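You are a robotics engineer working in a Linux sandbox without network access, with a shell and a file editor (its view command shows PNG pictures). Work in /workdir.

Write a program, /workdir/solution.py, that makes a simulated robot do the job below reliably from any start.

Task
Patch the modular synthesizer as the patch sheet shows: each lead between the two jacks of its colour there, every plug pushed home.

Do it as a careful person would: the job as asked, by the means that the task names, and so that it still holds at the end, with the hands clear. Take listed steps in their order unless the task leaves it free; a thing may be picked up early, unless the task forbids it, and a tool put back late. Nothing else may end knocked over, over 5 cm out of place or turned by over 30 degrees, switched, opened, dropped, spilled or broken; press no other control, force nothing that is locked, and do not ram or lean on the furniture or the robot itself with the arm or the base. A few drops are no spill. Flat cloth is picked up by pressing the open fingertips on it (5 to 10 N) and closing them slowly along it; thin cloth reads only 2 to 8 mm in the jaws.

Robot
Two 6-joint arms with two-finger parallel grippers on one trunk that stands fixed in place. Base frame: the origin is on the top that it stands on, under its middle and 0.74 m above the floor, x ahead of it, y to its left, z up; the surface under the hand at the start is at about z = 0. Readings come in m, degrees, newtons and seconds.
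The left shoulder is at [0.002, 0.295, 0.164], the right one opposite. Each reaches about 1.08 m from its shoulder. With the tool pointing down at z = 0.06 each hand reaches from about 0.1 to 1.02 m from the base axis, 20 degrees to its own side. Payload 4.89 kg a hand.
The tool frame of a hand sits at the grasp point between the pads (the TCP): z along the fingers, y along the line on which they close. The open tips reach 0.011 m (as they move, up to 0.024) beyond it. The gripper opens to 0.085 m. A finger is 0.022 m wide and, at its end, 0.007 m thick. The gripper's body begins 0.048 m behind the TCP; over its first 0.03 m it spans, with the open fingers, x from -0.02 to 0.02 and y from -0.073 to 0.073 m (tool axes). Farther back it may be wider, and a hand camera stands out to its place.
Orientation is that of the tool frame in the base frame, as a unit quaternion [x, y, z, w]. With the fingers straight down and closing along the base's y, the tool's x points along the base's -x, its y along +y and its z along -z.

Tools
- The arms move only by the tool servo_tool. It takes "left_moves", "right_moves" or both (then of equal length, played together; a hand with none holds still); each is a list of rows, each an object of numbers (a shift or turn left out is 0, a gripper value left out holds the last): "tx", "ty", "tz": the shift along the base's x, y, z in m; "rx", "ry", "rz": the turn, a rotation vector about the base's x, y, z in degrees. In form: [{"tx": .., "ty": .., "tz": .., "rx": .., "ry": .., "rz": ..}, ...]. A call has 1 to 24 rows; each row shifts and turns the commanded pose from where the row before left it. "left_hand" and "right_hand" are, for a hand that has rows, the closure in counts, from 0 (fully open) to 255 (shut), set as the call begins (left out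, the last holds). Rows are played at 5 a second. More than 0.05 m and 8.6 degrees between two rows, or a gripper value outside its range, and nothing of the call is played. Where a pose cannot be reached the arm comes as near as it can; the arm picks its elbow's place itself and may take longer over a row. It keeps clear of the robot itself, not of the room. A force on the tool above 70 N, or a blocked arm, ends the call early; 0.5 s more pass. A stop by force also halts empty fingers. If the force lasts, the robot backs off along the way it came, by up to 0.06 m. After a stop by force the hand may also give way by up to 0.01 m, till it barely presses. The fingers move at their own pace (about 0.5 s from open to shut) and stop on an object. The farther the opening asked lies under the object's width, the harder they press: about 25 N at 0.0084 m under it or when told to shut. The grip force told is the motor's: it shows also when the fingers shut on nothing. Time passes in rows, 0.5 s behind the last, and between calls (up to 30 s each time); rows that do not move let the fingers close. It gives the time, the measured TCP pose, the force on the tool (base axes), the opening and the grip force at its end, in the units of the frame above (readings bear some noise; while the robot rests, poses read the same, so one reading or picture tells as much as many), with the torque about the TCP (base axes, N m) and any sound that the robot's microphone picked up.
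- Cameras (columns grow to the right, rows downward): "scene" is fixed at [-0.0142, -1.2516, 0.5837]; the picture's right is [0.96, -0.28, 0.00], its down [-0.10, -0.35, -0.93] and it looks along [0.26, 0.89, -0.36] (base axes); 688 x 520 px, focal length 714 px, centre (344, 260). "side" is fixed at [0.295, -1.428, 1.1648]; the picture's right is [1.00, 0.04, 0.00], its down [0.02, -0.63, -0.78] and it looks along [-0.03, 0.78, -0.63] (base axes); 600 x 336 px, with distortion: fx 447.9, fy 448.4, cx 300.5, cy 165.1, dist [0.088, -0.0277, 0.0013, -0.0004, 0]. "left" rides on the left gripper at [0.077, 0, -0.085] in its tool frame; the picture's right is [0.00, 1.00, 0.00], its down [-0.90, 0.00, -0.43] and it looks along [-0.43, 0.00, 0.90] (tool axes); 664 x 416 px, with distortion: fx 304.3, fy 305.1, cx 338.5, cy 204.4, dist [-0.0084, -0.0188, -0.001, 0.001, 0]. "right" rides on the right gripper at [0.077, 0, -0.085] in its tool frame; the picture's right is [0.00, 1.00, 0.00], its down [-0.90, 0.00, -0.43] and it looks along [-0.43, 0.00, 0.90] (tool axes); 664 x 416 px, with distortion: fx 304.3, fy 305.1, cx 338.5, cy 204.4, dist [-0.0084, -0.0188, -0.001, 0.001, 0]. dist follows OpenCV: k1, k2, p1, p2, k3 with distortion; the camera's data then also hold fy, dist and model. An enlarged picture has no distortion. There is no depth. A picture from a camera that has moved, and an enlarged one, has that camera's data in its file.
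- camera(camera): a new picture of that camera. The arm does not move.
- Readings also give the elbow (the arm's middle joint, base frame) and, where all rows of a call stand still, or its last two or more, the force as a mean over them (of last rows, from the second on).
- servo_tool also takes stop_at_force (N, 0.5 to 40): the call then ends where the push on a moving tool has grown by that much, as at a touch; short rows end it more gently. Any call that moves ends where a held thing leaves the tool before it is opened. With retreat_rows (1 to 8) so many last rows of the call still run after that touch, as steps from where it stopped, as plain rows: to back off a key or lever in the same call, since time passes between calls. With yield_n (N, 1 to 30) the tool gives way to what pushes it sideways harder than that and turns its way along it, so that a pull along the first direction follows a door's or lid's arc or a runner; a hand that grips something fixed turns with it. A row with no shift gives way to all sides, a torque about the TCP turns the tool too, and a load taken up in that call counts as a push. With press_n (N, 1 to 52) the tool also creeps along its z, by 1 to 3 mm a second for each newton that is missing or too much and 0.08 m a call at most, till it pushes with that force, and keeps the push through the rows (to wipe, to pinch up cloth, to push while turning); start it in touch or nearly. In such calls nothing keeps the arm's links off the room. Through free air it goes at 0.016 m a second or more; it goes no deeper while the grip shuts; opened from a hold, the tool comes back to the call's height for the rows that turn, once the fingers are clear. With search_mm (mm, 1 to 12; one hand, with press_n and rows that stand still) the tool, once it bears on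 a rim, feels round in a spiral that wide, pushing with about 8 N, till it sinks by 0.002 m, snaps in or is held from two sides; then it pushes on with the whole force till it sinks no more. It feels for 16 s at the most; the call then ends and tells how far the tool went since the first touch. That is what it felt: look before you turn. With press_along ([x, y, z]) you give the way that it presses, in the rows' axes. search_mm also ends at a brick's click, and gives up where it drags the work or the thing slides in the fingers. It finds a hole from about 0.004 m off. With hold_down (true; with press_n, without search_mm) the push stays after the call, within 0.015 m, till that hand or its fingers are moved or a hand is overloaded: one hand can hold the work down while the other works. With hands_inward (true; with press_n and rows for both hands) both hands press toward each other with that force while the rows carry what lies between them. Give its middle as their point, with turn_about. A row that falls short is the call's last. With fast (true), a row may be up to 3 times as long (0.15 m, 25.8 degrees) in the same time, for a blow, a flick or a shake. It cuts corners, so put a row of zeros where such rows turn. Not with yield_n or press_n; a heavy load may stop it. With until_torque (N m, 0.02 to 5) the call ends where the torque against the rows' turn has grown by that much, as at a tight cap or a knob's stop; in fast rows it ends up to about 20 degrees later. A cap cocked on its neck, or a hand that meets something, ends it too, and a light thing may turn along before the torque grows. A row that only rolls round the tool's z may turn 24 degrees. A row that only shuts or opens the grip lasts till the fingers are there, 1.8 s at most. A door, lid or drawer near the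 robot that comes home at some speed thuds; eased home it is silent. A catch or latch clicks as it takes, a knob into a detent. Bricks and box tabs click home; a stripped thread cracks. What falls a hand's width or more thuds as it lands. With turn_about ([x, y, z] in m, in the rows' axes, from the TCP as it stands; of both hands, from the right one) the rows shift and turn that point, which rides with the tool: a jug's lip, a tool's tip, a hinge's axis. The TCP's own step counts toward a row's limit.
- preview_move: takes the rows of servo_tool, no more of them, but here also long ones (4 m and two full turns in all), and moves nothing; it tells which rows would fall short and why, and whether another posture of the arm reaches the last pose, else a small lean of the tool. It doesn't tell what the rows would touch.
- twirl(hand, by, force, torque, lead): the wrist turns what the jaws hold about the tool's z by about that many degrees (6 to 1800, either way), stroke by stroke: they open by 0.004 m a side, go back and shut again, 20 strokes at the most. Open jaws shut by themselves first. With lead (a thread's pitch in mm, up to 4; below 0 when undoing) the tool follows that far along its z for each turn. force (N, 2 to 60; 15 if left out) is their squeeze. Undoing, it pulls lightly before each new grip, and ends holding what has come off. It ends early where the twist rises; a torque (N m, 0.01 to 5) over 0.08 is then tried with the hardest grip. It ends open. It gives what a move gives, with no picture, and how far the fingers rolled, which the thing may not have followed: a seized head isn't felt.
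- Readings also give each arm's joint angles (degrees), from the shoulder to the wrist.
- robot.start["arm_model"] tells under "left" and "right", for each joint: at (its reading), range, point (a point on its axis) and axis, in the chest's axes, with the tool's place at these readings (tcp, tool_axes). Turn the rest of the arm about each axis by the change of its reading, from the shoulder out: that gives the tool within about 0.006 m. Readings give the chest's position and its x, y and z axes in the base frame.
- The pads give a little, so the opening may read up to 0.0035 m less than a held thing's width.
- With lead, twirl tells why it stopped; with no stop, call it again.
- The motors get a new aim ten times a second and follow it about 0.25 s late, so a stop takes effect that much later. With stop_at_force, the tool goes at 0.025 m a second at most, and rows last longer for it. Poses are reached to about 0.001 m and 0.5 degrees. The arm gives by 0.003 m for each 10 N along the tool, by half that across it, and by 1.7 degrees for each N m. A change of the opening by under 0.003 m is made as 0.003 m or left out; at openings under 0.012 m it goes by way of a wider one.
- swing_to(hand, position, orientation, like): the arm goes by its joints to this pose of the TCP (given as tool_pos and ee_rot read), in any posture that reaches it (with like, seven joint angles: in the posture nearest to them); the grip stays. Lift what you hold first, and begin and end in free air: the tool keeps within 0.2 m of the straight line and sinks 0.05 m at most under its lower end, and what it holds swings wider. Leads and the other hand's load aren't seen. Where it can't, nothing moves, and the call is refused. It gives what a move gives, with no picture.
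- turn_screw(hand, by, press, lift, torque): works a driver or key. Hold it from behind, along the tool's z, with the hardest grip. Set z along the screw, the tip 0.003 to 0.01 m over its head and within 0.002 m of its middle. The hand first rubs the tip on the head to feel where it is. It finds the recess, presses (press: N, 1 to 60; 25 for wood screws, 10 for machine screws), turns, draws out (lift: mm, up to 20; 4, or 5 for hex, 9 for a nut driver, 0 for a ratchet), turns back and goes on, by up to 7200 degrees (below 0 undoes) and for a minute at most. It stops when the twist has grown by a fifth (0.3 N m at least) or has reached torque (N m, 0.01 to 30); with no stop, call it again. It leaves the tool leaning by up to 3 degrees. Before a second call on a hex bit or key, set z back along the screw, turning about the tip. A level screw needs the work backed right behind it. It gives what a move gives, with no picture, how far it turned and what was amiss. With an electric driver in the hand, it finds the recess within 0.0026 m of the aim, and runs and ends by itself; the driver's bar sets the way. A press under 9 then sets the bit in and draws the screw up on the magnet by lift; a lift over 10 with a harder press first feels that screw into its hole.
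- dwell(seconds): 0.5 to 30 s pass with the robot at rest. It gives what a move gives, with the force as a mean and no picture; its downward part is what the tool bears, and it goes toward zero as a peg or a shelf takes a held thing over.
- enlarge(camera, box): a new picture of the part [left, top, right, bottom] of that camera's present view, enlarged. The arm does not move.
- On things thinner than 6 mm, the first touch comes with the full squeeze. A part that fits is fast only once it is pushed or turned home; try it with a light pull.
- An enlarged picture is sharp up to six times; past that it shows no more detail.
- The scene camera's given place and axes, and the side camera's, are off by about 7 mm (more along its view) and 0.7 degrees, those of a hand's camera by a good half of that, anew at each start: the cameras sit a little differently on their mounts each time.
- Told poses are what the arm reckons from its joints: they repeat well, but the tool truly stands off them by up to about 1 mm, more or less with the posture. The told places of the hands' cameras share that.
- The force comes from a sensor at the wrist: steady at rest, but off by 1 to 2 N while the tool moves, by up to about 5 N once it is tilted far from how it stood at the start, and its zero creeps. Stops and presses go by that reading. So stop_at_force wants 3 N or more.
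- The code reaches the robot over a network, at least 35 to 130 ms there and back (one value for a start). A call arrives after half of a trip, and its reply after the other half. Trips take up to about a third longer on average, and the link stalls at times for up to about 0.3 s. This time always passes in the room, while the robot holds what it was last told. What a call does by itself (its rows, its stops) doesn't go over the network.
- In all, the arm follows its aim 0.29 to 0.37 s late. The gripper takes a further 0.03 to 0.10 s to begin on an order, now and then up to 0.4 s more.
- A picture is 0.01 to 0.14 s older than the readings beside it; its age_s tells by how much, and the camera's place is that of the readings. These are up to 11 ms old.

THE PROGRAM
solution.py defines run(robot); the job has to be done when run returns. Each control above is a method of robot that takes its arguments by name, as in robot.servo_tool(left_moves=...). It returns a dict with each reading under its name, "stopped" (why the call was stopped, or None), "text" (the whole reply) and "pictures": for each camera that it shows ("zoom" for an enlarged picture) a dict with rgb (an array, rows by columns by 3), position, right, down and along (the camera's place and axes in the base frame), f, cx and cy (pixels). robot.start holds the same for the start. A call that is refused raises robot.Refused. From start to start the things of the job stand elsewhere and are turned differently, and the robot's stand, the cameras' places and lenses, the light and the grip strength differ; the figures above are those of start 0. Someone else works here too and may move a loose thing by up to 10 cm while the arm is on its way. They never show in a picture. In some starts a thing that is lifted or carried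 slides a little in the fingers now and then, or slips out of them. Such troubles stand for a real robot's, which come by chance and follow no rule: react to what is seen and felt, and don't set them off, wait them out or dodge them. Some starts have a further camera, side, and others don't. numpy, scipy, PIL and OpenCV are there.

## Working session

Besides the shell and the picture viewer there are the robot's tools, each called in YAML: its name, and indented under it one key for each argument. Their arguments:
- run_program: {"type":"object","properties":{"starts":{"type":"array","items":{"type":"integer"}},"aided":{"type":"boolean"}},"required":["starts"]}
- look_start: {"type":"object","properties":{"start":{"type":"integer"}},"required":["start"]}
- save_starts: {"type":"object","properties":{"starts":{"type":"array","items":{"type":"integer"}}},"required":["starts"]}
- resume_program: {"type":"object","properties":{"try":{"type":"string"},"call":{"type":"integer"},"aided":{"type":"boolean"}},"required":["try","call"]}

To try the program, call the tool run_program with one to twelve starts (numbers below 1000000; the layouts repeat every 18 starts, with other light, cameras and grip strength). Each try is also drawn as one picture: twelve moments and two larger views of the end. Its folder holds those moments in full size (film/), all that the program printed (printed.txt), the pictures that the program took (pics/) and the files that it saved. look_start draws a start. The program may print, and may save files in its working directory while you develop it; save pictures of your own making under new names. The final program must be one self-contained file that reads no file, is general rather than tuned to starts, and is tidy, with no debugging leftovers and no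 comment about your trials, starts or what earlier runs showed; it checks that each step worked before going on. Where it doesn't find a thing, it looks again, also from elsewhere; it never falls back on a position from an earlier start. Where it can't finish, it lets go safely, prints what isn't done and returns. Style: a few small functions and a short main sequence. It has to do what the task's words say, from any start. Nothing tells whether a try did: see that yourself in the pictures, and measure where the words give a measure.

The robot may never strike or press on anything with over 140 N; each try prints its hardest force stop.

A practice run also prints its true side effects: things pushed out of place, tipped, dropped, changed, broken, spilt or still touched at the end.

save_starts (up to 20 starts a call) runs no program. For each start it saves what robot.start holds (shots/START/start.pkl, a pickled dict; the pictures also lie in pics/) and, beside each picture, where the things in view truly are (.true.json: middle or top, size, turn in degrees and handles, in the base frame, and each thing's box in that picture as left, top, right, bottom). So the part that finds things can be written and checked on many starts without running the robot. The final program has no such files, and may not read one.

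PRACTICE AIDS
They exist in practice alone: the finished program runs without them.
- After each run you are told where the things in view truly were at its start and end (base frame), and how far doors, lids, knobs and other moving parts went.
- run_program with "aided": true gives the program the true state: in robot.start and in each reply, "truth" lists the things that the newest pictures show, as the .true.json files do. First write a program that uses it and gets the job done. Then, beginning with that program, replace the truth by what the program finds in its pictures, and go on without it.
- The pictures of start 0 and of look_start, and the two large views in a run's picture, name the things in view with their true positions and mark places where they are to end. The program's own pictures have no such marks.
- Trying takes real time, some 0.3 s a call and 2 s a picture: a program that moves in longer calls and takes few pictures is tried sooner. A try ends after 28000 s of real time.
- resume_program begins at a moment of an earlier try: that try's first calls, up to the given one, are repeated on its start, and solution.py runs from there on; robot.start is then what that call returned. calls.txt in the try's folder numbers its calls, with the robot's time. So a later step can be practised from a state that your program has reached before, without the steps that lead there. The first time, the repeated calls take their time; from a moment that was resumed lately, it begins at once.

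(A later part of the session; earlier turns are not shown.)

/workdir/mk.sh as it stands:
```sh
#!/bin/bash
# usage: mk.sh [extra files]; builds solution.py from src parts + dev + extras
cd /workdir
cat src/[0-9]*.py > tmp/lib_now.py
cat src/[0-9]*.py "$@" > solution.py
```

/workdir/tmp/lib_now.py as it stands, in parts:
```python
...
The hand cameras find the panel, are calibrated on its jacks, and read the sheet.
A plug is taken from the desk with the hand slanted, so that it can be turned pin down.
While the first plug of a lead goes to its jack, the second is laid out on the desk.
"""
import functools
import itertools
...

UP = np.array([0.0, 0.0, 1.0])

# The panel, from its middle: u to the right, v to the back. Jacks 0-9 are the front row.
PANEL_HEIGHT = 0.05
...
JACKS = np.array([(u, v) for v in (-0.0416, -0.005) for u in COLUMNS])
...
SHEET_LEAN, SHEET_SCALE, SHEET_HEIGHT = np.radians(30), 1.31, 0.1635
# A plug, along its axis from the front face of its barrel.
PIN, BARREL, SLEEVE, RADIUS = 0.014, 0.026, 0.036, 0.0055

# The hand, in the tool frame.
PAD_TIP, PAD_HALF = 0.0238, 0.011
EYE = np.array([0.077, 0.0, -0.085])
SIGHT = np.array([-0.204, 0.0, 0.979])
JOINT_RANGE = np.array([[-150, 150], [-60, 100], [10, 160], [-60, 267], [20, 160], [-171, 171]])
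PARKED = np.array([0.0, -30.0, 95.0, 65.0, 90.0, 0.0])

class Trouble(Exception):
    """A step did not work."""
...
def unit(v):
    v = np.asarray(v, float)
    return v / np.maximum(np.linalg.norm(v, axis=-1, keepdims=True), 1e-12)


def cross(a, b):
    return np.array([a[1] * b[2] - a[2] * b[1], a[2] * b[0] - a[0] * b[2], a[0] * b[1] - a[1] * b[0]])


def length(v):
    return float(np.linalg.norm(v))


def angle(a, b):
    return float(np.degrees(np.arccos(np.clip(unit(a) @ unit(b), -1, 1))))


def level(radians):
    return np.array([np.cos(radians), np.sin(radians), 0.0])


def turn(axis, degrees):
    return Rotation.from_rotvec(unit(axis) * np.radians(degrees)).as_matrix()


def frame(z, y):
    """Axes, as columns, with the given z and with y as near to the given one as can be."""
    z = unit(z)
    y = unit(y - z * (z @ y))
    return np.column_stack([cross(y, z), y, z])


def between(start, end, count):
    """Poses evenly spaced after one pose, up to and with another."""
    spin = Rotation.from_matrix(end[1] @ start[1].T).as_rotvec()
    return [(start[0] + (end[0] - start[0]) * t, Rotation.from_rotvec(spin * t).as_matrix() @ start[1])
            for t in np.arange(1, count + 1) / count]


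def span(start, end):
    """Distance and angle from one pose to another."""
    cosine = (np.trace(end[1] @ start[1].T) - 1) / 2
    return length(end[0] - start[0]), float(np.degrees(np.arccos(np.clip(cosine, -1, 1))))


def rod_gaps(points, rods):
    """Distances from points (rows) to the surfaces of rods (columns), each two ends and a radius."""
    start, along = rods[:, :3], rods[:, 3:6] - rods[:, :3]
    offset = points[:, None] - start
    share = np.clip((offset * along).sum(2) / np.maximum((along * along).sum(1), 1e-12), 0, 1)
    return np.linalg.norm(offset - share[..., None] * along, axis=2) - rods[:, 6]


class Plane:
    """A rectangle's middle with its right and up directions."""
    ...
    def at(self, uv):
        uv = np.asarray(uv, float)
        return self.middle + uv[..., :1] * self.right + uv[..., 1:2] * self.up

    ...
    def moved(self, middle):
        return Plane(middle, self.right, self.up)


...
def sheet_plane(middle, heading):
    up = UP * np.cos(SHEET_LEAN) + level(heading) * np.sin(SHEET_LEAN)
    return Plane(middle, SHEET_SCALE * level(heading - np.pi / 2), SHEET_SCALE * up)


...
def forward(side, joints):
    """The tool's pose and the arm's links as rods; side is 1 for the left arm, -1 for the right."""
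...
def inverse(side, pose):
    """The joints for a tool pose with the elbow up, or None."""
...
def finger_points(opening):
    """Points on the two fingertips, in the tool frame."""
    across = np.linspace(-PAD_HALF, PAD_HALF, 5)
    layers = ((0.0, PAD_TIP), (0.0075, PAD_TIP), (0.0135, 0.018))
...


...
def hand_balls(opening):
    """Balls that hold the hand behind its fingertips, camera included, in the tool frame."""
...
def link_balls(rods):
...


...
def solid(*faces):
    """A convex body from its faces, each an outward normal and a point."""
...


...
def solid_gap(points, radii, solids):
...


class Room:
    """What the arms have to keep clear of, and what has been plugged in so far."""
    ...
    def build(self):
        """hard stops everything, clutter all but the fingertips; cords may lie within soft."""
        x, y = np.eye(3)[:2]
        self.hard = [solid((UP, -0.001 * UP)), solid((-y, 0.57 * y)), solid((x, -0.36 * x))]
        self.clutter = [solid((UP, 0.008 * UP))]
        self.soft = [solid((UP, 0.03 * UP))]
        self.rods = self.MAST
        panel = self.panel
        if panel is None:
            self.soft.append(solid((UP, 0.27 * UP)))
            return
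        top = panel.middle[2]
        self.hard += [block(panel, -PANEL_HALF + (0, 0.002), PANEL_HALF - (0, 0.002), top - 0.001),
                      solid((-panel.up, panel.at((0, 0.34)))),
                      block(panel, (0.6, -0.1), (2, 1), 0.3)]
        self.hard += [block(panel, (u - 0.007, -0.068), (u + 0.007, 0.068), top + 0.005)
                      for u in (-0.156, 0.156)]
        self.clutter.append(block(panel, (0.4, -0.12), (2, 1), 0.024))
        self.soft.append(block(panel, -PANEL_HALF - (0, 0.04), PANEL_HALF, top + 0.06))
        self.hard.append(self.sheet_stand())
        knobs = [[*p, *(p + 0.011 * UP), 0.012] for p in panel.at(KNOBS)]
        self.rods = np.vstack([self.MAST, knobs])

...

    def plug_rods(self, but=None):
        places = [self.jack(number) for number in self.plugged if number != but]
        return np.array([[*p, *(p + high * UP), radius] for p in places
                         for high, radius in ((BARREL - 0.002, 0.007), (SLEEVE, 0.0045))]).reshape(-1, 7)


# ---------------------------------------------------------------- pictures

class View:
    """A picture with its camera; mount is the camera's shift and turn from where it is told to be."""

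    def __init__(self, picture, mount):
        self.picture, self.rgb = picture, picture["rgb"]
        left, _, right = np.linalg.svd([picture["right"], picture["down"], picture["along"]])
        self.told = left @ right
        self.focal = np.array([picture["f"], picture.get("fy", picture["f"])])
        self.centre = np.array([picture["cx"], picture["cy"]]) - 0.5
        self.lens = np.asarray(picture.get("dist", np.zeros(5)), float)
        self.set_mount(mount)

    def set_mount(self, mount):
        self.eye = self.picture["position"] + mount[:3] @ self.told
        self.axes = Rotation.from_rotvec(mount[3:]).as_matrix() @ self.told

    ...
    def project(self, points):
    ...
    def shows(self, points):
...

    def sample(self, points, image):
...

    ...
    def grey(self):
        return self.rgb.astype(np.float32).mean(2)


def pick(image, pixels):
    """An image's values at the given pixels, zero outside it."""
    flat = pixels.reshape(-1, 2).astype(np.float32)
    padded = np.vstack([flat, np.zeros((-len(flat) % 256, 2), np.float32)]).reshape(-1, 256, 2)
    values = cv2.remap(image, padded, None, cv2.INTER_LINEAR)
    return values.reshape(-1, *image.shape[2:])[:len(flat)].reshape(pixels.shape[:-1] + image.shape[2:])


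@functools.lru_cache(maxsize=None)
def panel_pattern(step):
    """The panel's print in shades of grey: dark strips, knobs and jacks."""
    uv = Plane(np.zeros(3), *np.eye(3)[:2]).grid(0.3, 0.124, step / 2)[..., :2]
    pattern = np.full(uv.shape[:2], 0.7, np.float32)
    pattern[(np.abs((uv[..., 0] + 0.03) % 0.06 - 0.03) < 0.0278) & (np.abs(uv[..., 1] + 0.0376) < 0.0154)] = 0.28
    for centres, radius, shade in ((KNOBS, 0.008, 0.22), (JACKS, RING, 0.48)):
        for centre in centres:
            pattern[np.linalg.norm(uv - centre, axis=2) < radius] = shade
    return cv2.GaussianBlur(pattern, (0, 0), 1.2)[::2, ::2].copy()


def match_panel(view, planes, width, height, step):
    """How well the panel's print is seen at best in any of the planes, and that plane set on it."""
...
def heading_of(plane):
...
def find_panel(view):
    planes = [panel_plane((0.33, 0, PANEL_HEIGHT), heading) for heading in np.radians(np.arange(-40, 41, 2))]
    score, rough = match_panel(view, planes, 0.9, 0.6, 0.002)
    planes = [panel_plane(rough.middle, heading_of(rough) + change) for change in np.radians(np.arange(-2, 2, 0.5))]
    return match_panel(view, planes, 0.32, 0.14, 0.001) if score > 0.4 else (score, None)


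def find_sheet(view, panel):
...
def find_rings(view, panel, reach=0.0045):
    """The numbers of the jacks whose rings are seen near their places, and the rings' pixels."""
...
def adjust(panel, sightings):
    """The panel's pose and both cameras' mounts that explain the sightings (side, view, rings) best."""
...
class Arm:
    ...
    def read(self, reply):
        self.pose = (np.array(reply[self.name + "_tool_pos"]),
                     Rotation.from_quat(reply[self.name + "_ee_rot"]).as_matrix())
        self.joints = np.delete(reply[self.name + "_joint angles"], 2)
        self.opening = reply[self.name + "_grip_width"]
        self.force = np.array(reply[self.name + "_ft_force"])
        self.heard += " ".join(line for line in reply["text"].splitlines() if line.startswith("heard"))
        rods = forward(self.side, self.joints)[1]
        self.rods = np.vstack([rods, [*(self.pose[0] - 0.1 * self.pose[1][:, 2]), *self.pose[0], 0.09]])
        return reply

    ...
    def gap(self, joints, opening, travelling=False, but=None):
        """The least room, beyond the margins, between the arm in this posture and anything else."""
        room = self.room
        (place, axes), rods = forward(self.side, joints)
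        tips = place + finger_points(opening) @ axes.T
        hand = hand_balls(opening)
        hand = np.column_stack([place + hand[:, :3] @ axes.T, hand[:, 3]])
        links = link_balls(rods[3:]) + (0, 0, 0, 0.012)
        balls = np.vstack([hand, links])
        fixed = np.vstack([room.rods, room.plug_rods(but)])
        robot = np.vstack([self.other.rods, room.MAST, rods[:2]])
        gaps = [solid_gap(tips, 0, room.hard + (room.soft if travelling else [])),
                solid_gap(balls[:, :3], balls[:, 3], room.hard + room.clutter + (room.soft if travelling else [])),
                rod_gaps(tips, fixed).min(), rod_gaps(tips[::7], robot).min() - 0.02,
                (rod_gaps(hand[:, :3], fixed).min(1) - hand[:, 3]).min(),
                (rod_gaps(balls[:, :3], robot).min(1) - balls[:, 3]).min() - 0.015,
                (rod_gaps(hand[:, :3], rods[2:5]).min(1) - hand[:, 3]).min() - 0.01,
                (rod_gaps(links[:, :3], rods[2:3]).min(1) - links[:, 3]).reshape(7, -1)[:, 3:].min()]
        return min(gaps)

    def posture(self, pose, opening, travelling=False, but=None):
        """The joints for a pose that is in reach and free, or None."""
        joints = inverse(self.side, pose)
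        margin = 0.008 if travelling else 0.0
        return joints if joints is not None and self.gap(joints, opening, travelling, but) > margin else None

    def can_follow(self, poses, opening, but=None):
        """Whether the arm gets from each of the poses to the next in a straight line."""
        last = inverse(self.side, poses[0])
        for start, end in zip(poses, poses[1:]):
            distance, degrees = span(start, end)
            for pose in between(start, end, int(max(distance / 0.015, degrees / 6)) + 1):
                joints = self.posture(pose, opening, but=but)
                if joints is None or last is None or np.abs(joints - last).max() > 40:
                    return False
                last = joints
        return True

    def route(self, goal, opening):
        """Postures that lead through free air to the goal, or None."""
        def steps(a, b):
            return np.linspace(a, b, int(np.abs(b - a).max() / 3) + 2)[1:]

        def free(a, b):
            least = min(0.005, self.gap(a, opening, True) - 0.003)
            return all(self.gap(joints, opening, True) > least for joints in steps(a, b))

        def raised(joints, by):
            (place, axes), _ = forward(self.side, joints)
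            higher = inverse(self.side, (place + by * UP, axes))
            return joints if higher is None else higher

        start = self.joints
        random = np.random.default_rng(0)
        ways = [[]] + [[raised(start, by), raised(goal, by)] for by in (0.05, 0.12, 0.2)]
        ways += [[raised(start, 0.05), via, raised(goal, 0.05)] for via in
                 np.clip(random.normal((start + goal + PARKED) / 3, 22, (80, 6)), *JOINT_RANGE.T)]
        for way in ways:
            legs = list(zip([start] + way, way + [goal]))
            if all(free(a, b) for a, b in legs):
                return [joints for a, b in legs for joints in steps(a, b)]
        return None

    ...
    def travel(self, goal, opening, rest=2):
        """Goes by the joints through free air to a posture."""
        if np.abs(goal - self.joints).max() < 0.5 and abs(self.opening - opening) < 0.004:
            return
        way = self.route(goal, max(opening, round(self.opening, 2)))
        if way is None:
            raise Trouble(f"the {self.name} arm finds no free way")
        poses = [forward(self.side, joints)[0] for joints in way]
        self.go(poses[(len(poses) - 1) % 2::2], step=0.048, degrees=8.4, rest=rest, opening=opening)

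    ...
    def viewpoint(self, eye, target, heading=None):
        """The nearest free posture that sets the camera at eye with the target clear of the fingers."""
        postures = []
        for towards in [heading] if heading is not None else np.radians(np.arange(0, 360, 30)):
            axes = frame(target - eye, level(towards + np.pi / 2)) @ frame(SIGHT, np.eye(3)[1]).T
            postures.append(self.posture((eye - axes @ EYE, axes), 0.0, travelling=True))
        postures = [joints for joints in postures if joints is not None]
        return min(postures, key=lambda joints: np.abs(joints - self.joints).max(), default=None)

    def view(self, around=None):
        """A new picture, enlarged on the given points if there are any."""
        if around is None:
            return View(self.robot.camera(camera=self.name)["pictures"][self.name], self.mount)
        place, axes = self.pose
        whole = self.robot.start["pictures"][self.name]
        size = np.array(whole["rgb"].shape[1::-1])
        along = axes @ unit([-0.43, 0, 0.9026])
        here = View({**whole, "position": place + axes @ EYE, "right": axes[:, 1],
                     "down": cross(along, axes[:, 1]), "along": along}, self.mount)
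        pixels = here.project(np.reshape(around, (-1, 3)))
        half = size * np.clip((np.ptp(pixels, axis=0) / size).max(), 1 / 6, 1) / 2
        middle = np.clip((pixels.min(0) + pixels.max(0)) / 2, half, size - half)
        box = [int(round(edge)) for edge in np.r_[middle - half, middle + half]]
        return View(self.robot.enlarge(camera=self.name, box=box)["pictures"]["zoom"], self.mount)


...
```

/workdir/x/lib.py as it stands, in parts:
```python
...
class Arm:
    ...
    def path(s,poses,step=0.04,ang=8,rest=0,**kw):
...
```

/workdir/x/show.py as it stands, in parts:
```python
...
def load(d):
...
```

```bash
cd /workdir && python - <<'E'
import re
def sub(p,a,b,n=1):
    s=open(p).read(); assert s.count(a)>=1,(p,a); open(p,'w').write(s.replace(a,b) if n==0 else s.replace(a,b,n))
p='src/10_head.py'
sub(p,'''A plug is taken from the desk with the hand slanted, so that it can be turned pin down.
While the first plug of a lead goes to its jack, the second is laid out on the desk.
"""
import functools''','''Each lead is lifted by one plug, so that the other hangs pin down and can be taken so in
mid-air. When both hands hold a plug that way, each sets its plug in and pushes it home.
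"""
import collections
import functools''')
sub(p,'''UP = np.array([0.0, 0.0, 1.0])
''','''X, Y, UP = np.eye(3)
''')
sub(p,'''PIN, BARREL, SLEEVE, RADIUS = 0.014, 0.026, 0.036, 0.0055
''','''PIN, BARREL, SLEEVE, RADIUS = 0.014, 0.026, 0.036, 0.0055
Plug = collections.namedtuple("Plug", "face axis")

# Hues as log(red / green) and log(green / blue), with the panel's print taken for grey.
HUES = {"red": (0.92, 0.03), "yellow": (0.19, 1.07), "orange": (0.61, 0.69),
        "purple": (0.42, -0.69), "blue": (-0.37, -0.56), "green": (-0.65, 0.43)}
DULL_HUES = [(0.0, 0.0), (0.13, 0.18), (0.32, 0.38), (0.38, 0.1), (-0.15, -0.15)]
''')
sub(p,'''EYE = np.array([0.077, 0.0, -0.085])
''','''SLANT = np.array([np.sin(np.radians(35)), 0.0, np.cos(np.radians(35))])
BY_BARREL = Plug(np.array([0.0045, 0.0, 0.0337]), SLANT)
BY_SHOULDER = Plug(np.array([PAD_HALF, 0.0, PAD_TIP]) + BARREL * SLANT, SLANT)
EYE = np.array([0.077, 0.0, -0.085])
''')
sub(p,'''def between(start, end, count):
    """Poses evenly spaced after one pose, up to and with another."""
    spin = Rotation.from_matrix(end[1] @ start[1].T).as_rotvec()
    return [(start[0] + (end[0] - start[0]) * t, Rotation.from_rotvec(spin * t).as_matrix() @ start[1])
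            for t in np.arange(1, count + 1) / count]


def span(start, end):
    """Distance and angle from one pose to another."""
    cosine = (np.trace(end[1] @ start[1].T) - 1) / 2
    return length(end[0] - start[0]), float(np.degrees(np.arccos(np.clip(cosine, -1, 1))))
''','''def change(start, end):
    """The shift and the turn, in degrees, from one pose to another."""
    return np.r_[end[0] - start[0], Rotation.from_matrix(end[1] @ start[1].T).as_rotvec(degrees=True)]


def span(start, end):
    """Distance and angle from one pose to another."""
    row = change(start, end)
    return length(row[:3]), length(row[3:])


def part_way(start, end, share):
    row = change(start, end) * share
    return start[0] + row[:3], Rotation.from_rotvec(row[3:], degrees=True).as_matrix() @ start[1]


def shifted(pose, by):
    return pose[0] + by, pose[1]


def drawn_back(pose, by):
    return shifted(pose, -by * pose[1][:, 2])


def in_room(pose, plug):
    return Plug(pose[0] + pose[1] @ plug.face, pose[1] @ plug.axis)


def in_hand(pose, plug):
    return Plug((plug.face - pose[0]) @ pose[1], plug.axis @ pose[1])


def holding(held, face, heading, axis=-UP):
    """The tool pose that has a held plug's face at a place, with the hand off to that heading from it."""
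    axes = frame(axis, cross(axis, level(heading))) @ frame(held.axis, Y).T
    return face - axes @ held.face, axes


def lattice(low, high, step):
    return np.stack(np.meshgrid(*(np.arange(a, b + 1e-9, step) for a, b in zip(low, high))), -1).reshape(-1, 3)


def corners(points):
    return np.array(list(itertools.product(*zip(points.min(0), points.max(0)))))
''')
sub(p,"        x, y = np.eye(3)[:2]\n","")
sub(p,"solid((-y, 0.57 * y)), solid((x, -0.36 * x))","solid((-Y, 0.57 * Y)), solid((X, -0.36 * X))")
p='src/20_view.py'
sub(p,'''    def __init__(self, picture, mount):
        self.picture, self.rgb = picture, picture["rgb"]
''','''    def __init__(self, picture, mount, white):
        self.picture, self.rgb, self.white = picture, picture["rgb"], white
''')
sub(p,'''        return self.rgb.astype(np.float32).mean(2)
''','''        return self.rgb.astype(np.float32).mean(2)

    @functools.cached_property
    def hue(self):
        logs = np.log(cv2.GaussianBlur(self.rgb.astype(np.float32), (0, 0), 0.7) + 6)
        return logs[..., :2] - logs[..., 1:] - np.float32(self.white)

    def mask(self, colour, near):
        """From 0 to 1, how surely each pixel has this colour; glints on things near that point are filled."""
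        def off(hue):
            return np.hypot(self.hue[..., 0] - hue[0], self.hue[..., 1] - hue[1])

        rivals = [hue for name, hue in HUES.items() if name != colour] + DULL_HUES
        sure = np.clip(0.5 + (np.min([off(hue) for hue in rivals], 0) - off(HUES[colour])) / 0.2, 0, 1)
        size = 2 * int(0.0013 * self.scale(near)) + 1
        return cv2.morphologyEx(sure, cv2.MORPH_CLOSE, cv2.getStructuringElement(cv2.MORPH_ELLIPSE, (size, size)))
''')
sub(p,"Plane(np.zeros(3), *np.eye(3)[:2])","Plane(np.zeros(3), X, Y)",0)
sub(p,"heading_of(rough) + change) for change in","heading_of(rough) + more) for more in")
s=open(p).read()
s+='''

def print_hue(view, panel):
    """The mean hue of the panel's light print."""
    grid = panel.moved(panel.at((0, 0.008))).grid(0.29, 0.04, 0.002)
    grid = grid[view.shows(grid)]
    grey = view.sample(grid, view.grey)
    return view.sample(grid, view.hue)[grey > 0.8 * np.median(grey)].mean(0) + view.white


def read_sheet(view, sheet):
    """For each colour on the sheet its two jacks, or None if the picture leaves a doubt."""
    shares = []
    for colour in HUES:
        mask = view.mask(colour, sheet.middle)
        shares.append([cv2.blur(view.sample(sheet.moved(place).grid(0.014, 0.014, 0.0005), mask), (13, 13))
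                       [6:-6, 6:-6].max() for place in sheet.at(JACKS)])
    shares = np.array(shares)
    marked = (shares > 0.7) & (shares == shares.max(0))
    patch = {colour: list(np.flatnonzero(row)) for colour, row in zip(HUES, marked) if row.any()}
    clear = view.shows(sheet.at(JACKS)).all() and patch and all(len(jacks) == 2 for jacks in patch.values())
    return patch if clear else None
'''
open(p,'w').write(s)
E
cat > src/30_plugs.py <<'E'


# ---------------------------------------------------------------- plugs in pictures

# Where a plug has its colour (weight above 0) and where not: mm behind its face, mm aside, weight.
PROBES = np.array([(s, t, 1 / 21) for s in (2, 7, 13, 19, 24) for t in (-3.8, 0, 3.8)]
                  + [(s, 0, 2 / 21) for s in (29, 34, 39)]
                  + [(s, t, -1 / 20) for s in (2, 7, 13, 19, 24) for t in (-7.5, 7.5)]
                  + [(s, t, -1 / 20) for s in (32, 37) for t in (-5.5, 5.5)]
                  + [(s, t, -2 / 20) for s, t in ((-3.5, -3.5), (-3.5, 3.5), (-8, 0))]) * (0.001, 0.001, 1)


def pointing(elevations, step):
    """Directions all round at each of the elevations, about that many degrees apart."""
    return np.array([level(heading) * np.cos(rise) + UP * np.sin(rise) for rise in np.radians(elevations)
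                     for heading in np.linspace(0, 2 * np.pi, int(360 * np.cos(rise) / step) + 2)[1:]])


def likeness(views, masks, faces, axes):
    """How much each of these plugs looks like what the masks show, 1 at best."""
    total = 0
    for view, mask in zip(views, masks):
        aside = unit(np.cross(axes, faces - view.eye))
        points = faces[:, None] - PROBES[:, :1] * axes[:, None] + PROBES[:, 1:2] * aside[:, None]
        total = total + view.sample(points, mask) @ PROBES[:, 2]
    return total / len(views)


def contour(view, plug):
    """Points on the barrel's outline as the view has it, and the way outward at each."""
    face, axis = plug
    sight = face - BARREL / 2 * axis - view.eye
    aside = unit(cross(axis, sight))
    bulge = -np.sign(axis @ sight) * cross(aside, axis)
    points = [(face - s * axis + RADIUS * way, way)
              for s in np.linspace(0.002, BARREL - 0.002, 10) for way in (aside, -aside)]
    points += [(face + RADIUS * (np.sin(a) * aside + np.cos(a) * bulge), axis) for a in np.linspace(-1.1, 1.1, 12)]
    points += [(face - BARREL * axis + RADIUS * (np.sin(a) * aside - np.cos(a) * bulge), -axis)
               for a in (-1.15, -0.95, 0.95, 1.15)]
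    return np.array(points).transpose(1, 0, 2)


def edges(view, mask, plug, reach):
    """For each point of the contour the nearby edge's pixel, the way across it, and whether there is one."""
    points, outward = contour(view, plug)
    pixels, scale = view.project(points), view.scale(plug.face)
    across = unit(view.project(points + 0.001 * outward) - pixels)
    offsets = np.arange(-round(2 * reach * scale) - 4, round(2 * reach * scale) + 5) / 2
    lines = pixels[:, None] + offsets[:, None] * across[:, None]
    shades = pick(cv2.GaussianBlur(view.rgb.astype(np.float32), (0, 0), 0.8), lines)
    wide = max(2.0, 0.0005 * scale) * across[:, None]
    fall = pick(mask, lines - wide) - pick(mask, lines + wide)
    slope = np.linalg.norm(np.gradient(shades, axis=1), axis=2)
    best = np.clip((slope * (fall > 0.4)).argmax(1), 1, len(offsets) - 2)
    rows = np.arange(len(points))
    close = np.abs(offsets - offsets[best][:, None]) < wide.std() * 2.2
    weights = np.maximum(slope - 0.6 * slope[rows, best][:, None], 0) * close + 1e-9
    found = pixels + across * ((weights @ offsets) / weights.sum(1))[:, None]
    return found, across, fall[rows, best] > 0.4


def refine(views, masks, plug, doubt):
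    """The plug set on the edges in the pictures; doubt is how far off its place may be."""
    axes = frame(plug.axis, X if abs(plug.axis[0]) < 0.7 else Y)

    def varied(x):
        return Plug(plug.face + x[:3], unit(plug.axis + axes[:, :2] @ x[3:] * 20))

    def misfit(x):
        parts = [x[:3] / doubt, x[3:] / 0.01]
        for view, (found, across, seen) in zip(views, sightings):
            off = ((view.project(contour(view, varied(x))[0]) - found) * across).sum(1)
            parts.append(off[seen] / (0.3 + 0.00005 * len(views) ** 2 * view.scale(plug.face) / 2))
        return np.concatenate(parts)

    x = np.zeros(5)
    for reach in (0.0025, 0.0012, 0.0006):
        sightings = [edges(view, mask, varied(x), reach) for view, mask in zip(views, masks)]
        x = least_squares(misfit, x, loss="soft_l1", x_scale=0.001, max_nfev=15).x
    return varied(x)


def find_plugs(views, colour, places, directions, doubt=0.003, least=0.62):
    """The plugs of a colour that lie at any of the places, the likeliest first."""
    masks = [view.mask(colour, places.mean(0)) for view in views]
    thickness = np.min([view.sample(places, cv2.distanceTransform(np.uint8(mask > 0.5), cv2.DIST_L2, 5))
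                        / view.scale(places) for view, mask in zip(views, masks)], 0)
    axes = np.repeat(directions, 11, 0)
    ahead = axes * np.tile(np.linspace(0.003, BARREL - 0.003, 11), len(directions))[:, None]
    found = []
    for _ in range(10):
        if thickness.max() < 0.0033:
            break
        seed = places[thickness.argmax()]
        best = likeness(views, masks, seed + ahead, axes).argmax()
        plug = refine(views, masks, Plug(seed + ahead[best], axes[best]), doubt)
        score = likeness(views, masks, plug.face[None], plug.axis[None])[0]
        thickness[np.linalg.norm(places - seed, axis=1) < 0.009] = 0
        if score > least:
            found.append((score, plug))
            thickness[rod_gaps(places, np.r_[plug.face, plug.face - SLEEVE * plug.axis, 0.01][None])[:, 0] < 0] = 0
    return [plug for _, plug in sorted(found, key=lambda entry: -entry[0])]


def clutter(view, plug):
    """The share of the desk beside a plug, where the fingers go, that is covered by leads."""
    spots = [plug.face - s * plug.axis + t * unit(cross(UP, plug.axis))
             for s in np.arange(0.002, 0.03, 0.002) for t in np.r_[-0.02:-0.007:0.002, 0.008:0.021:0.002]]
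    return sum(view.sample(np.array(spots), view.mask(colour, plug.face)).mean() for colour in HUES)
E
cat > src/40_arm.py <<'E'


# ---------------------------------------------------------------- an arm

def counts(opening):
    return int(round(np.clip(253 - opening * 2850, 0, 255))) if opening > 0 else 255


def arm_rods(side, joints, opening):
    """An arm with its hand as rods."""
    (place, axes), rods = forward(side, joints)
    hand = hand_balls(opening)
    centres = place + hand[:, :3] @ axes.T
    fingers = [*(place - 0.02 * axes[:, 2]), *(place + 0.02 * axes[:, 2]), opening / 2 + 0.014]
    return np.vstack([rods, np.column_stack([centres, centres, hand[:, 3]]), fingers])


def play(rows, **options):
    """One call with rows for one arm or both; returns why it was stopped, or None."""
    for arm, moves in rows.items():
        options[arm.name + "_moves"] = [dict(zip(("tx", "ty", "tz", "rx", "ry", "rz"), map(float, row)))
                                        for row in moves]
    reply = arm.robot.servo_tool(**options)
    for each in (arm, arm.other):
        each.read(reply)
    return reply["stopped"]


def glide(paths, pace=1.0, **options):
    """Takes each arm through its poses, all together and with a soft start and stop."""
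    paths = {arm: [arm.pose, *poses] for arm, poses in paths.items()}
    legs = np.max([[length(np.divide(span(a, b), (0.048, 8.4))) for a, b in zip(poses, poses[1:])]
                   for poses in paths.values()], 0)
    marks = np.r_[0, np.cumsum(legs * 1.6 / pace + 1e-6)]
    calls = int(marks[-1] / 23) + 1
    for call in range(calls):
        eased = (1 - np.cos(np.linspace(0, np.pi, int(marks[-1] / calls) + 3))) / 2
        stages = np.interp((call + eased) / calls * marks[-1], marks, np.arange(len(marks))).clip(0, len(legs) - 1e-9)
        rows = {}
        for arm, poses in paths.items():
            way = [part_way(poses[int(stage)], poses[int(stage) + 1], stage % 1) for stage in stages]
            rows[arm] = [change(a, b) for a, b in zip(way, way[1:])]
        stopped = play(rows, **options)
        if stopped:
            raise Trouble(f"a move was stopped ({stopped})")
    for arm, poses in paths.items():
        distance, degrees = span(arm.pose, poses[-1])
        if distance > 0.01 or degrees > 3:
            raise Trouble(f"the {arm.name} arm fell short")


class Arm:
    """One arm with its hand and camera; held is the pose in the hand of a plug that is fit to be set in."""

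    def __init__(self, robot, side, room):
        self.robot, self.side, self.room = robot, side, room
        self.name = "left" if side > 0 else "right"
        self.mount, self.white = np.zeros(6), np.zeros(2)
        self.other = self.held = None
        self.gripping = False
        self.read(robot.start)

    def read(self, reply):
        self.pose = (np.array(reply[self.name + "_tool_pos"]),
                     Rotation.from_quat(reply[self.name + "_ee_rot"]).as_matrix())
        self.joints = np.delete(reply[self.name + "_joint angles"], 2)
        self.opening = reply[self.name + "_grip_width"]
        self.force = np.array(reply[self.name + "_ft_force"])
        self.told = reply["text"]
        self.rods = arm_rods(self.side, self.joints, round(self.opening, 2))

    @property
    def holds(self):
        return self.gripping and self.opening > 0.002

    # --- what is free

    def gap(self, joints, opening, travelling=False, but=None, other=None):
        """The least room, beyond the margins, between the arm in this posture and anything else."""
        room = self.room
        (place, axes), rods = forward(self.side, joints)
        tips = place + finger_points(opening) @ axes.T
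        hand = hand_balls(opening)
        hand = np.column_stack([place + hand[:, :3] @ axes.T, hand[:, 3]])
        links = link_balls(rods[3:]) + (0, 0, 0, 0.012)
        balls = np.vstack([hand, links])
        solids = room.hard + (room.soft if travelling else [])
        fixed = np.vstack([room.rods, room.plug_rods(but)])
        robot = np.vstack([self.other.rods if other is None else other, room.MAST, rods[:2]])
        return min(solid_gap(tips, 0, solids), solid_gap(balls[:, :3], balls[:, 3], solids + room.clutter),
                   rod_gaps(tips, fixed).min(), rod_gaps(tips[::7], robot).min() - 0.02,
                   (rod_gaps(hand[:, :3], fixed).min(1) - hand[:, 3]).min(),
                   (rod_gaps(balls[:, :3], robot).min(1) - balls[:, 3]).min() - 0.015,
                   (rod_gaps(hand[:, :3], rods[2:5]).min(1) - hand[:, 3]).min() - 0.01,
                   (rod_gaps(links[:, :3], rods[2:3]).min(1) - links[:, 3]).reshape(7, -1)[:, 3:].min())

    def posture(self, pose, opening, travelling=False, **which):
        """The joints for a pose that is in reach and free, or None."""
        joints = inverse(self.side, pose)
        margin = 0.008 if travelling else 0.0
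        return joints if joints is not None and self.gap(joints, opening, travelling, **which) > margin else None

    def can_follow(self, poses, opening, **which):
        """Whether the arm gets from each of the poses to the next in a straight line."""
        last = inverse(self.side, poses[0])
        for start, end in zip(poses, poses[1:]):
            for share in np.linspace(0, 1, int(length(np.divide(span(start, end), (0.012, 6)))) + 2)[1:]:
                joints = self.posture(part_way(start, end, share), opening, **which)
                if joints is None or last is None or np.abs(joints - last).max() > 40:
                    return False
                last = joints
        return True

    def route(self, goal, opening):
        """Postures that lead through free air to the goal, or None."""
        def steps(a, b):
            return np.linspace(a, b, int(np.abs(b - a).max() / 3) + 2)[1:]

        def free(a, b):
            least = min(0.005, self.gap(a, opening, True) - 0.003)
            return all(self.gap(joints, opening, True) > least for joints in steps(a, b))

        def raised(joints, by):
            higher = inverse(self.side, shifted(forward(self.side, joints)[0], by * UP))
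            return joints if higher is None else higher

        start = self.joints
        random = np.random.default_rng(0)
        ways = [[]] + [[raised(start, by), raised(goal, by)] for by in (0.05, 0.12, 0.2)]
        ways += [[raised(start, 0.05), via, raised(goal, 0.05)] for via in
                 np.clip(random.normal((start + goal + PARKED) / 3, 22, (80, 6)), *JOINT_RANGE.T)]
        for way in ways:
            legs = list(zip([start] + way, way + [goal]))
            if all(free(a, b) for a, b in legs):
                return [joints for a, b in legs for joints in steps(a, b)]
        return None

    # --- moving

    def go(self, *poses, pace=0.5):
        for pose in poses:
            glide({self: [pose]}, pace)

    def creep(self, pose, force):
        """Goes slowly toward a pose; returns whether that force stopped it."""
        count = min(int(span(self.pose, pose)[0] / 0.003) + 1, 24)
        return bool(play({self: [change(self.pose, pose) / count] * count}, stop_at_force=force))

    def open(self, opening):
        self.gripping, self.held = False, None
        play({self: np.zeros((2, 6))}, **{self.name + "_hand": counts(opening)})

    def shut(self):
        self.open(0.0)
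        self.gripping = True

    def travel(self, goal, opening=0.0):
        """Goes by the joints through free air to a posture."""
        if goal is None:
            raise Trouble(f"the {self.name} arm has no free posture")
        if np.abs(goal - self.joints).max() > 0.5 or not self.holds and abs(self.opening - opening) > 0.004:
            way = self.route(goal, max(opening, round(self.opening, 2)))
            if way is None:
                raise Trouble(f"the {self.name} arm finds no free way")
            self.gripping = self.holds
            glide({self: [forward(self.side, joints)[0] for joints in way[:-1]] + [forward(self.side, goal)[0]]},
                  0.7 if self.holds else 1.0, **{self.name + "_hand": counts(0.0 if self.holds else opening)})

    def park(self):
        self.travel(PARKED)

    # --- looking

    def viewpoint(self, eye, target, heading=None):
        """The nearest free posture that sets the camera at eye with the target clear of the fingers."""
        postures = []
        for towards in [heading] if heading is not None else np.radians(np.arange(0, 360, 30)):
            axes = frame(target - eye, level(towards + np.pi / 2)) @ frame(SIGHT, Y).T
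            postures.append(self.posture((eye - axes @ EYE, axes), 0.0, travelling=True))
        postures = [joints for joints in postures if joints is not None]
        return min(postures, key=lambda joints: np.abs(joints - self.joints).max(), default=None)

    def view(self, around=None):
        """A new picture, enlarged on the given points if there are any."""
        if around is None:
            return View(self.robot.camera(camera=self.name)["pictures"][self.name], self.mount, self.white)
        place, axes = self.pose
        whole = self.robot.start["pictures"][self.name]
        size = np.array(whole["rgb"].shape[1::-1])
        along = axes @ unit([-0.43, 0, 0.9026])
        here = View({**whole, "position": place + axes @ EYE, "right": axes[:, 1],
                     "down": cross(along, axes[:, 1]), "along": along}, self.mount, self.white)
        pixels = here.project(np.reshape(around, (-1, 3))).clip(0, size)
        half = size * np.clip((np.ptp(pixels, axis=0) / size).max(), 1 / 6, 1) / 2
        middle = np.clip((pixels.min(0) + pixels.max(0)) / 2, half, size - half)
        box = [int(round(edge)) for edge in np.r_[middle - half, middle + half]]
        return View(self.robot.enlarge(camera=self.name, box=box)["pictures"]["zoom"], self.mount, self.white)

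    def look(self, eye, target, around=None, heading=None):
        """A picture of the target from eye, with the other arm parked; None if the camera cannot get there."""
        self.other.park()
        joints = self.viewpoint(np.asarray(eye, float), np.asarray(target, float), heading)
        if joints is None:
            return None
        self.travel(joints)
        return self.view(around)
E
cat > src/50_survey.py <<'E'


# ---------------------------------------------------------------- the survey

def outline(plane, half):
    return plane.at(np.array([(-1, -1), (1, -1), (1, 1), (-1, 1)]) * half)


def wake(robot):
    """The two arms, raised and drawn back."""
    room = Room()
    arms = [Arm(robot, side, room) for side in (1, -1)]
    arms[0].other, arms[1].other = arms[::-1]
    for arm in arms:
        place, axes = arm.pose
        above = np.r_[place[:2], max(place[2], 0.42)]
        arm.go((above, axes), (np.r_[min(place[0], 0.42), above[1:]], axes), pace=1.0)
    return arms, room


def locate_panel(arms):
    for arm, (x, y) in itertools.product(arms, ((0.3, 0.0), (0.3, 0.12), (0.3, -0.12), (0.38, 0.0))):
        view = arm.look((x, y, 0.48), (x, y, 0), heading=0.0)
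        score, panel = find_panel(view) if view else (0, None)
        if score > 0.6:
            return panel
    raise Trouble("the synthesizer is not in sight")


def sheet_sightings(arms, panel):
    """The sheet's plane and the arm that sees it, from one place after another."""
    heading = heading_of(panel)
    wide = sheet_plane(panel.at((0, 0.23)) + (SHEET_HEIGHT - PANEL_HEIGHT) * UP, heading)
    for arm, u in itertools.product(arms, (0.0, -0.1, 0.1)):
        view = arm.look(panel.at((u, -0.06)) + 0.35 * UP, wide.middle, outline(wide, (0.28, 0.12)), heading)
        score, sheet = find_sheet(view, panel) if view else (0, None)
        if score > 0.6:
            yield sheet, arm
    raise Trouble("the patch sheet cannot be read")


def calibrate(arms, room):
    """Looks at the jacks from several sides, and so finds the panel and the cameras' mounts exactly."""
    panel, sightings = room.panel, []
    target = panel.at((0, -0.022))
    for arm in arms:
        hues = []
        for u, v, high, heading in ((0, 0, 0.2, 0), (0.03, -0.03, 0.23, 75), (0.12, -0.08, 0.2, 35),
                                    (0, -0.13, 0.14, 0), (-0.12, -0.08, 0.2, -35), (-0.03, -0.03, 0.23, -75),
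                                    (0.06, 0, 0.28, 40), (-0.06, 0, 0.28, -40), (0, -0.05, 0.3, 0)):
            view = len(hues) < 5 and arm.look(panel.at((u * arm.side, v)) + high * UP, target,
                                              outline(panel.moved(target), (0.15, 0.035)),
                                              heading_of(panel) + np.radians(heading * arm.side))
            if view:
                seen = match_panel(view, [panel], 0.33, 0.15, 0.001)[1]
                rings = find_rings(view, seen)
                if len(rings[0]) >= 8:
                    sightings.append((arm.side, view, rings))
                    hues.append(print_hue(view, seen))
        if len(hues) < 3:
            raise Trouble(f"the {arm.name} camera does not see the jacks")
        arm.white = np.median(hues, 0)
    room.panel, mounts = adjust(panel, sightings)
    for arm in arms:
        arm.mount = mounts[arm.side]


def survey(arms, room):
    """Finds the panel and the sheet; returns each lead's colour with its left and right jack."""
    room.panel = locate_panel(arms)
    room.build()
    room.sheet, _ = next(sheet_sightings(arms, room.panel))
    room.build()
    calibrate(arms, room)
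    for room.sheet, arm in sheet_sightings(arms[::-1], room.panel):
        room.build()
        view = arm.view(outline(room.sheet, (0.165, 0.08)))
        patch = read_sheet(view, match_panel(view, [room.sheet], 0.33, 0.15, 0.001)[1])
        if patch:
            return {colour: sorted(jacks, key=lambda jack: JACKS[jack, 0]) for colour, jacks in patch.items()}
E
cat > src/60_work.py <<'E'


# ---------------------------------------------------------------- a lead from the desk

def rough_places(arms, room, colour):
    """Places that look like a plug of this colour, in one part of the desk after another."""
    parts = [(0.17, 0.24), (0.44, 0.28), (0.17, -0.22), (0.44, -0.26), (0.2, 0.0), (0.3, 0.5), (0.3, -0.45)]
    for x_off, (x, u) in itertools.product((0.0, 0.07), parts):
        target = np.array([x + x_off, room.panel.middle[1] - u, RADIUS])
        places = lattice(target - (0.17, 0.22, 0), target + (0.17, 0.22, 0), 0.0015)
        for arm in sorted(arms, key=lambda arm: -arm.side * target[1]):
            view = arm.look((0.6 * target[0] + 0.12, target[1], 0.42), target, corners(places), 0.0)
            if view:
                places = places[~room.hides(view.eye, places)]
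                for plug in find_plugs([view], colour, places, pointing([0], 10), 0.0002, 0.5)[:3]:
                    yield plug.face - BARREL / 2 * plug.axis, arm
                break


def lying_plugs(arm, colour, near):
    """The plugs of this colour around a place, seen from three sides; the freest first."""
    places = lattice((*(near[:2] - 0.06), 0.0055), (*(near[:2] + 0.06), 0.095), 0.0025)
    views = []
    for heading in np.radians([180, 60, -60, 120, -120, 0, 150, -150]):
        view = len(views) < 3 and arm.look(near + 0.08 * level(heading) + 0.27 * UP, near,
                                           corners(places[places[:, 2] < 0.04]))
        views += [view] if view else []
    plugs = find_plugs(views, colour, places, pointing([-45, -30, -15, 0, 15, 30, 45], 12)) if len(views) > 1 else []
    return sorted(plugs, key=lambda plug: round(min(clutter(view, plug) for view in views) / 0.04))


def from_above(plug, lean, way):
    """The pose that takes a lying plug across its barrel, with the fingertips just above what it lies on."""
    closing = unit(cross(UP, plug.axis))
    axes = frame(turn(closing, lean) @ cross(closing, plug.axis), way * closing)
    lowest = max((np.array([-PAD_HALF, 0, PAD_TIP]), np.array([PAD_HALF, 0, PAD_TIP])),
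                 key=lambda corner: -(axes @ corner)[2]) if lean else PAD_TIP * UP
    return plug.face - 0.015 * plug.axis - (0.0035 + 0.00004 * abs(lean)) * UP - axes @ lowest, axes


def plan_pick(arms, plugs):
    for lean, plug, opening in itertools.product((0, 15, -15, 30, -30), plugs, (0.024, 0.018)):
        options = []
        for arm, way in itertools.product(arms, (1, -1)):
            grasp = from_above(plug, lean, way)
            others = arm_rods(-arm.side, PARKED, 0.0)
            start = arm.posture(drawn_back(grasp, 0.09), opening, other=others)
            if start is not None and arm.can_follow([drawn_back(grasp, 0.09), grasp, shifted(grasp, 0.2 * UP)],
                                                    opening, other=others):
                options.append((abs(start[5]) - 1000 * arm.side * grasp[0][1], arm, way))
        if options:
            _, arm, way = min(options, key=lambda option: option[0])
            return arm, plug, lean, way, opening
    return None


def pick_up(arms, room, colour):
    """Finds the lead and lifts it by one of its plugs."""
    for near, looker in rough_places(arms, room, colour):
        plan = plan_pick(arms, lying_plugs(looker, colour, near))
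        if plan:
            break
    else:
        raise Trouble(f"no {colour} plug is seen where it can be taken")
    arm, plug, lean, way, opening = plan
    arm.other.park()
    arm.travel(inverse(arm.side, drawn_back(from_above(plug, lean, way), 0.09)), opening)
    arm.go(drawn_back(from_above(plug, lean, way), 0.04))
    middle = plug.face - BARREL / 2 * plug.axis
    places = lattice(middle - (0.012, 0.012, 0), middle + (0.012, 0.012, 0), 0.001)
    again = find_plugs([arm.view(corners(places) * 2.5 - 1.5 * middle)], colour, places, plug.axis[None], 0.001)
    if not again or length(again[0].face - plug.face) > 0.004:
        raise Trouble(f"the {colour} plug no longer lies where it did")
    grasp = from_above(plug, lean, way)
    arm.go(drawn_back(grasp, 0.014))
    arm.creep(grasp, 7)
    arm.shut()
    if not 0.006 < arm.opening < 0.0135:
        arm.open(opening)
        raise Trouble(f"the {colour} plug was not caught")
    lift(arm, 0.45)


def lift(arm, height):
    """Goes straight up, as near to that height as the arm can."""
    for rise in np.arange(height - arm.pose[0][2], 0.005, -0.02):
        if arm.can_follow([shifted(arm.pose, min(rise, 0.04) * UP), shifted(arm.pose, rise * UP)], 0.012):
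            return arm.go(shifted(arm.pose, rise * UP), pace=0.7)


# ---------------------------------------------------------------- from hand to hand

HIGH, HANG, LOW = 0.45, 0.285, 0.125


def outward(arm, degrees=100):
    """The heading toward the arm's own side, that many degrees round from straight ahead."""
    return np.radians(degrees) * arm.side


def station_pose(arm, station, height, aside=0.0):
    return holding(arm.held or BY_BARREL, station + height * UP + aside * arm.side * Y, outward(arm))


def check_hold(arm, colour):
    """Sees how the plug sits between the fingers; returns whether it can be set in as it is."""
    expected, arm.held = in_room(arm.pose, arm.held or BY_BARREL), None
    if not 0.009 < arm.opening < 0.013:
        return False
    place, axes = arm.pose
    middle = expected.face - BARREL / 2 * expected.axis
    view = arm.view([middle + 0.028 * expected.axis, middle - 0.02 * expected.axis])
    places = middle + np.linspace(-0.012, 0.012, 25)[:, None] * expected.axis
    tilts = np.array([turn(axes[:, 1], degrees) @ expected.axis for degrees in (-12, 0, 12)])
    plugs = find_plugs([view], colour, places, tilts, 0.004, 0.55)
    if plugs:
        held = in_hand(arm.pose, plugs[0])
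        if angle(held.axis, SLANT) < 16 and length(held.face - BY_BARREL.face) < 0.009:
            arm.held = held
    return arm.held is not None


def hanging_plug(arm, colour, station):
    """The plug that hangs from the other hand, seen from two sides."""
    for height, turns in ((0, (78, 118)), (0.05, (112, 72)), (0.1, (85, 120))):
        middle = station + (HIGH - HANG + height) * UP
        places = lattice(middle - (0.055, 0.055, 0.05), middle + (0.055, 0.055, 0.07), 0.0025)
        views = []
        for degrees in turns:
            heading = outward(arm, degrees)
            pose = holding(BY_BARREL, middle + 0.085 * level(heading), heading)
            arm.travel(arm.posture(pose, 0.04), 0.04)
            arm.robot.dwell(seconds=2)
            views.append(arm.view([middle - 0.06 * UP, middle + 0.08 * UP]))
        plugs = find_plugs(views, colour, places, pointing([-90, -80, -68], 12))
        if plugs:
            return plugs[0]
    raise Trouble(f"the {colour} plug is not seen hanging")


def take_hanging(arm, colour, station):
    plug = hanging_plug(arm, colour, station)
    grasp = holding(BY_BARREL, plug.face, outward(arm), plug.axis)
    way = [shifted(grasp, 0.05 * level(outward(arm))), grasp]
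    if not arm.can_follow([arm.pose] + way, 0.04):
        raise Trouble(f"the hanging {colour} plug is out of reach")
    arm.go(*way, pace=0.3)
    arm.shut()
    if not check_hold(arm, colour):
        arm.open(0.04)
        arm.go(way[0])
        raise Trouble(f"the hanging {colour} plug was not caught well")


def move_both(paths):
    """Moves both arms together in straight lines, if these are free."""
    first, second = paths
    poses = {arm: [arm.pose, *paths[arm]] for arm in paths}
    for leg, share in itertools.product(range(len(paths[first])), np.linspace(0.1, 1, 10)):
        joints = {arm: inverse(arm.side, part_way(*poses[arm][leg:leg + 2], share)) for arm in paths}
        if any(posture is None for posture in joints.values()) or any(
                arm.gap(joints[arm], 0.012, other=arm_rods(-arm.side, joints[arm.other], 0.012)) < 0 for arm in paths):
            raise Trouble("the two arms have no free way")
    glide(paths, 0.5)


def share_lead(holder, colour, station):
    """Passes the lead from hand to hand until each has one of its plugs pin down."""
    holder.travel(holder.posture(station_pose(holder, station, HIGH), 0.012))
    for _ in range(3):
        taker = holder.other
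        take_hanging(taker, colour, station)
        if holder.held and check_hold(holder, colour):
            return
        halfway = HIGH - HANG / 2
        move_both({taker: [station_pose(taker, station, halfway, 0.06), station_pose(taker, station, HIGH)],
                   holder: [station_pose(holder, station, halfway, 0.06), station_pose(holder, station, HIGH - 0.22, 0.02)]})
        holder.open(0.04)
        holder.go(shifted(holder.pose, 0.07 * level(outward(holder))))
        holder = taker
    raise Trouble(f"the {colour} plugs do not stay put in the hands")


# ---------------------------------------------------------------- into the jacks

def plan_jack(arm, jack, held):
    """A heading from which the hand can set a plug into this jack, push it home and leave."""
    place = arm.room.jack(jack)
    for degrees in (135, 150, 120, 165, 105, 180, 90, 195, 210, 75, 225):
        heading = outward(arm, degrees)
        hover, set_in = (holding(held, place + rise * UP, heading) for rise in (0.06, 0.003))
        over, home = (holding(BY_SHOULDER, place + rise * UP, heading) for rise in (0.007, 0.0))
        if (arm.can_follow([arm.pose, hover, set_in], 0.011, but=jack)
                and arm.can_follow([set_in, over, home, drawn_back(home, 0.06)], 0.018, but=jack)):
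            return heading
    raise Trouble(f"the {arm.name} hand has no room at jack {jack}")


def set_in(arm, jack, colour):
    """Finds the jack's hole with the pin; returns the heading of the hand, which still holds the plug."""
    place = arm.room.jack(jack)
    for _ in range(3):
        heading = plan_jack(arm, jack, arm.held)
        arm.go(holding(arm.held, place + 0.06 * UP, heading))
        if not check_hold(arm, colour):
            raise Trouble(f"the {colour} plug has slid in the {arm.name} hand")
        arm.go(holding(arm.held, place + 0.06 * UP, heading), holding(arm.held, place + (PIN + 0.004) * UP, heading))
        play({arm: np.zeros((4, 6))}, press_n=11, search_mm=4, press_along=[0, 0, -1])
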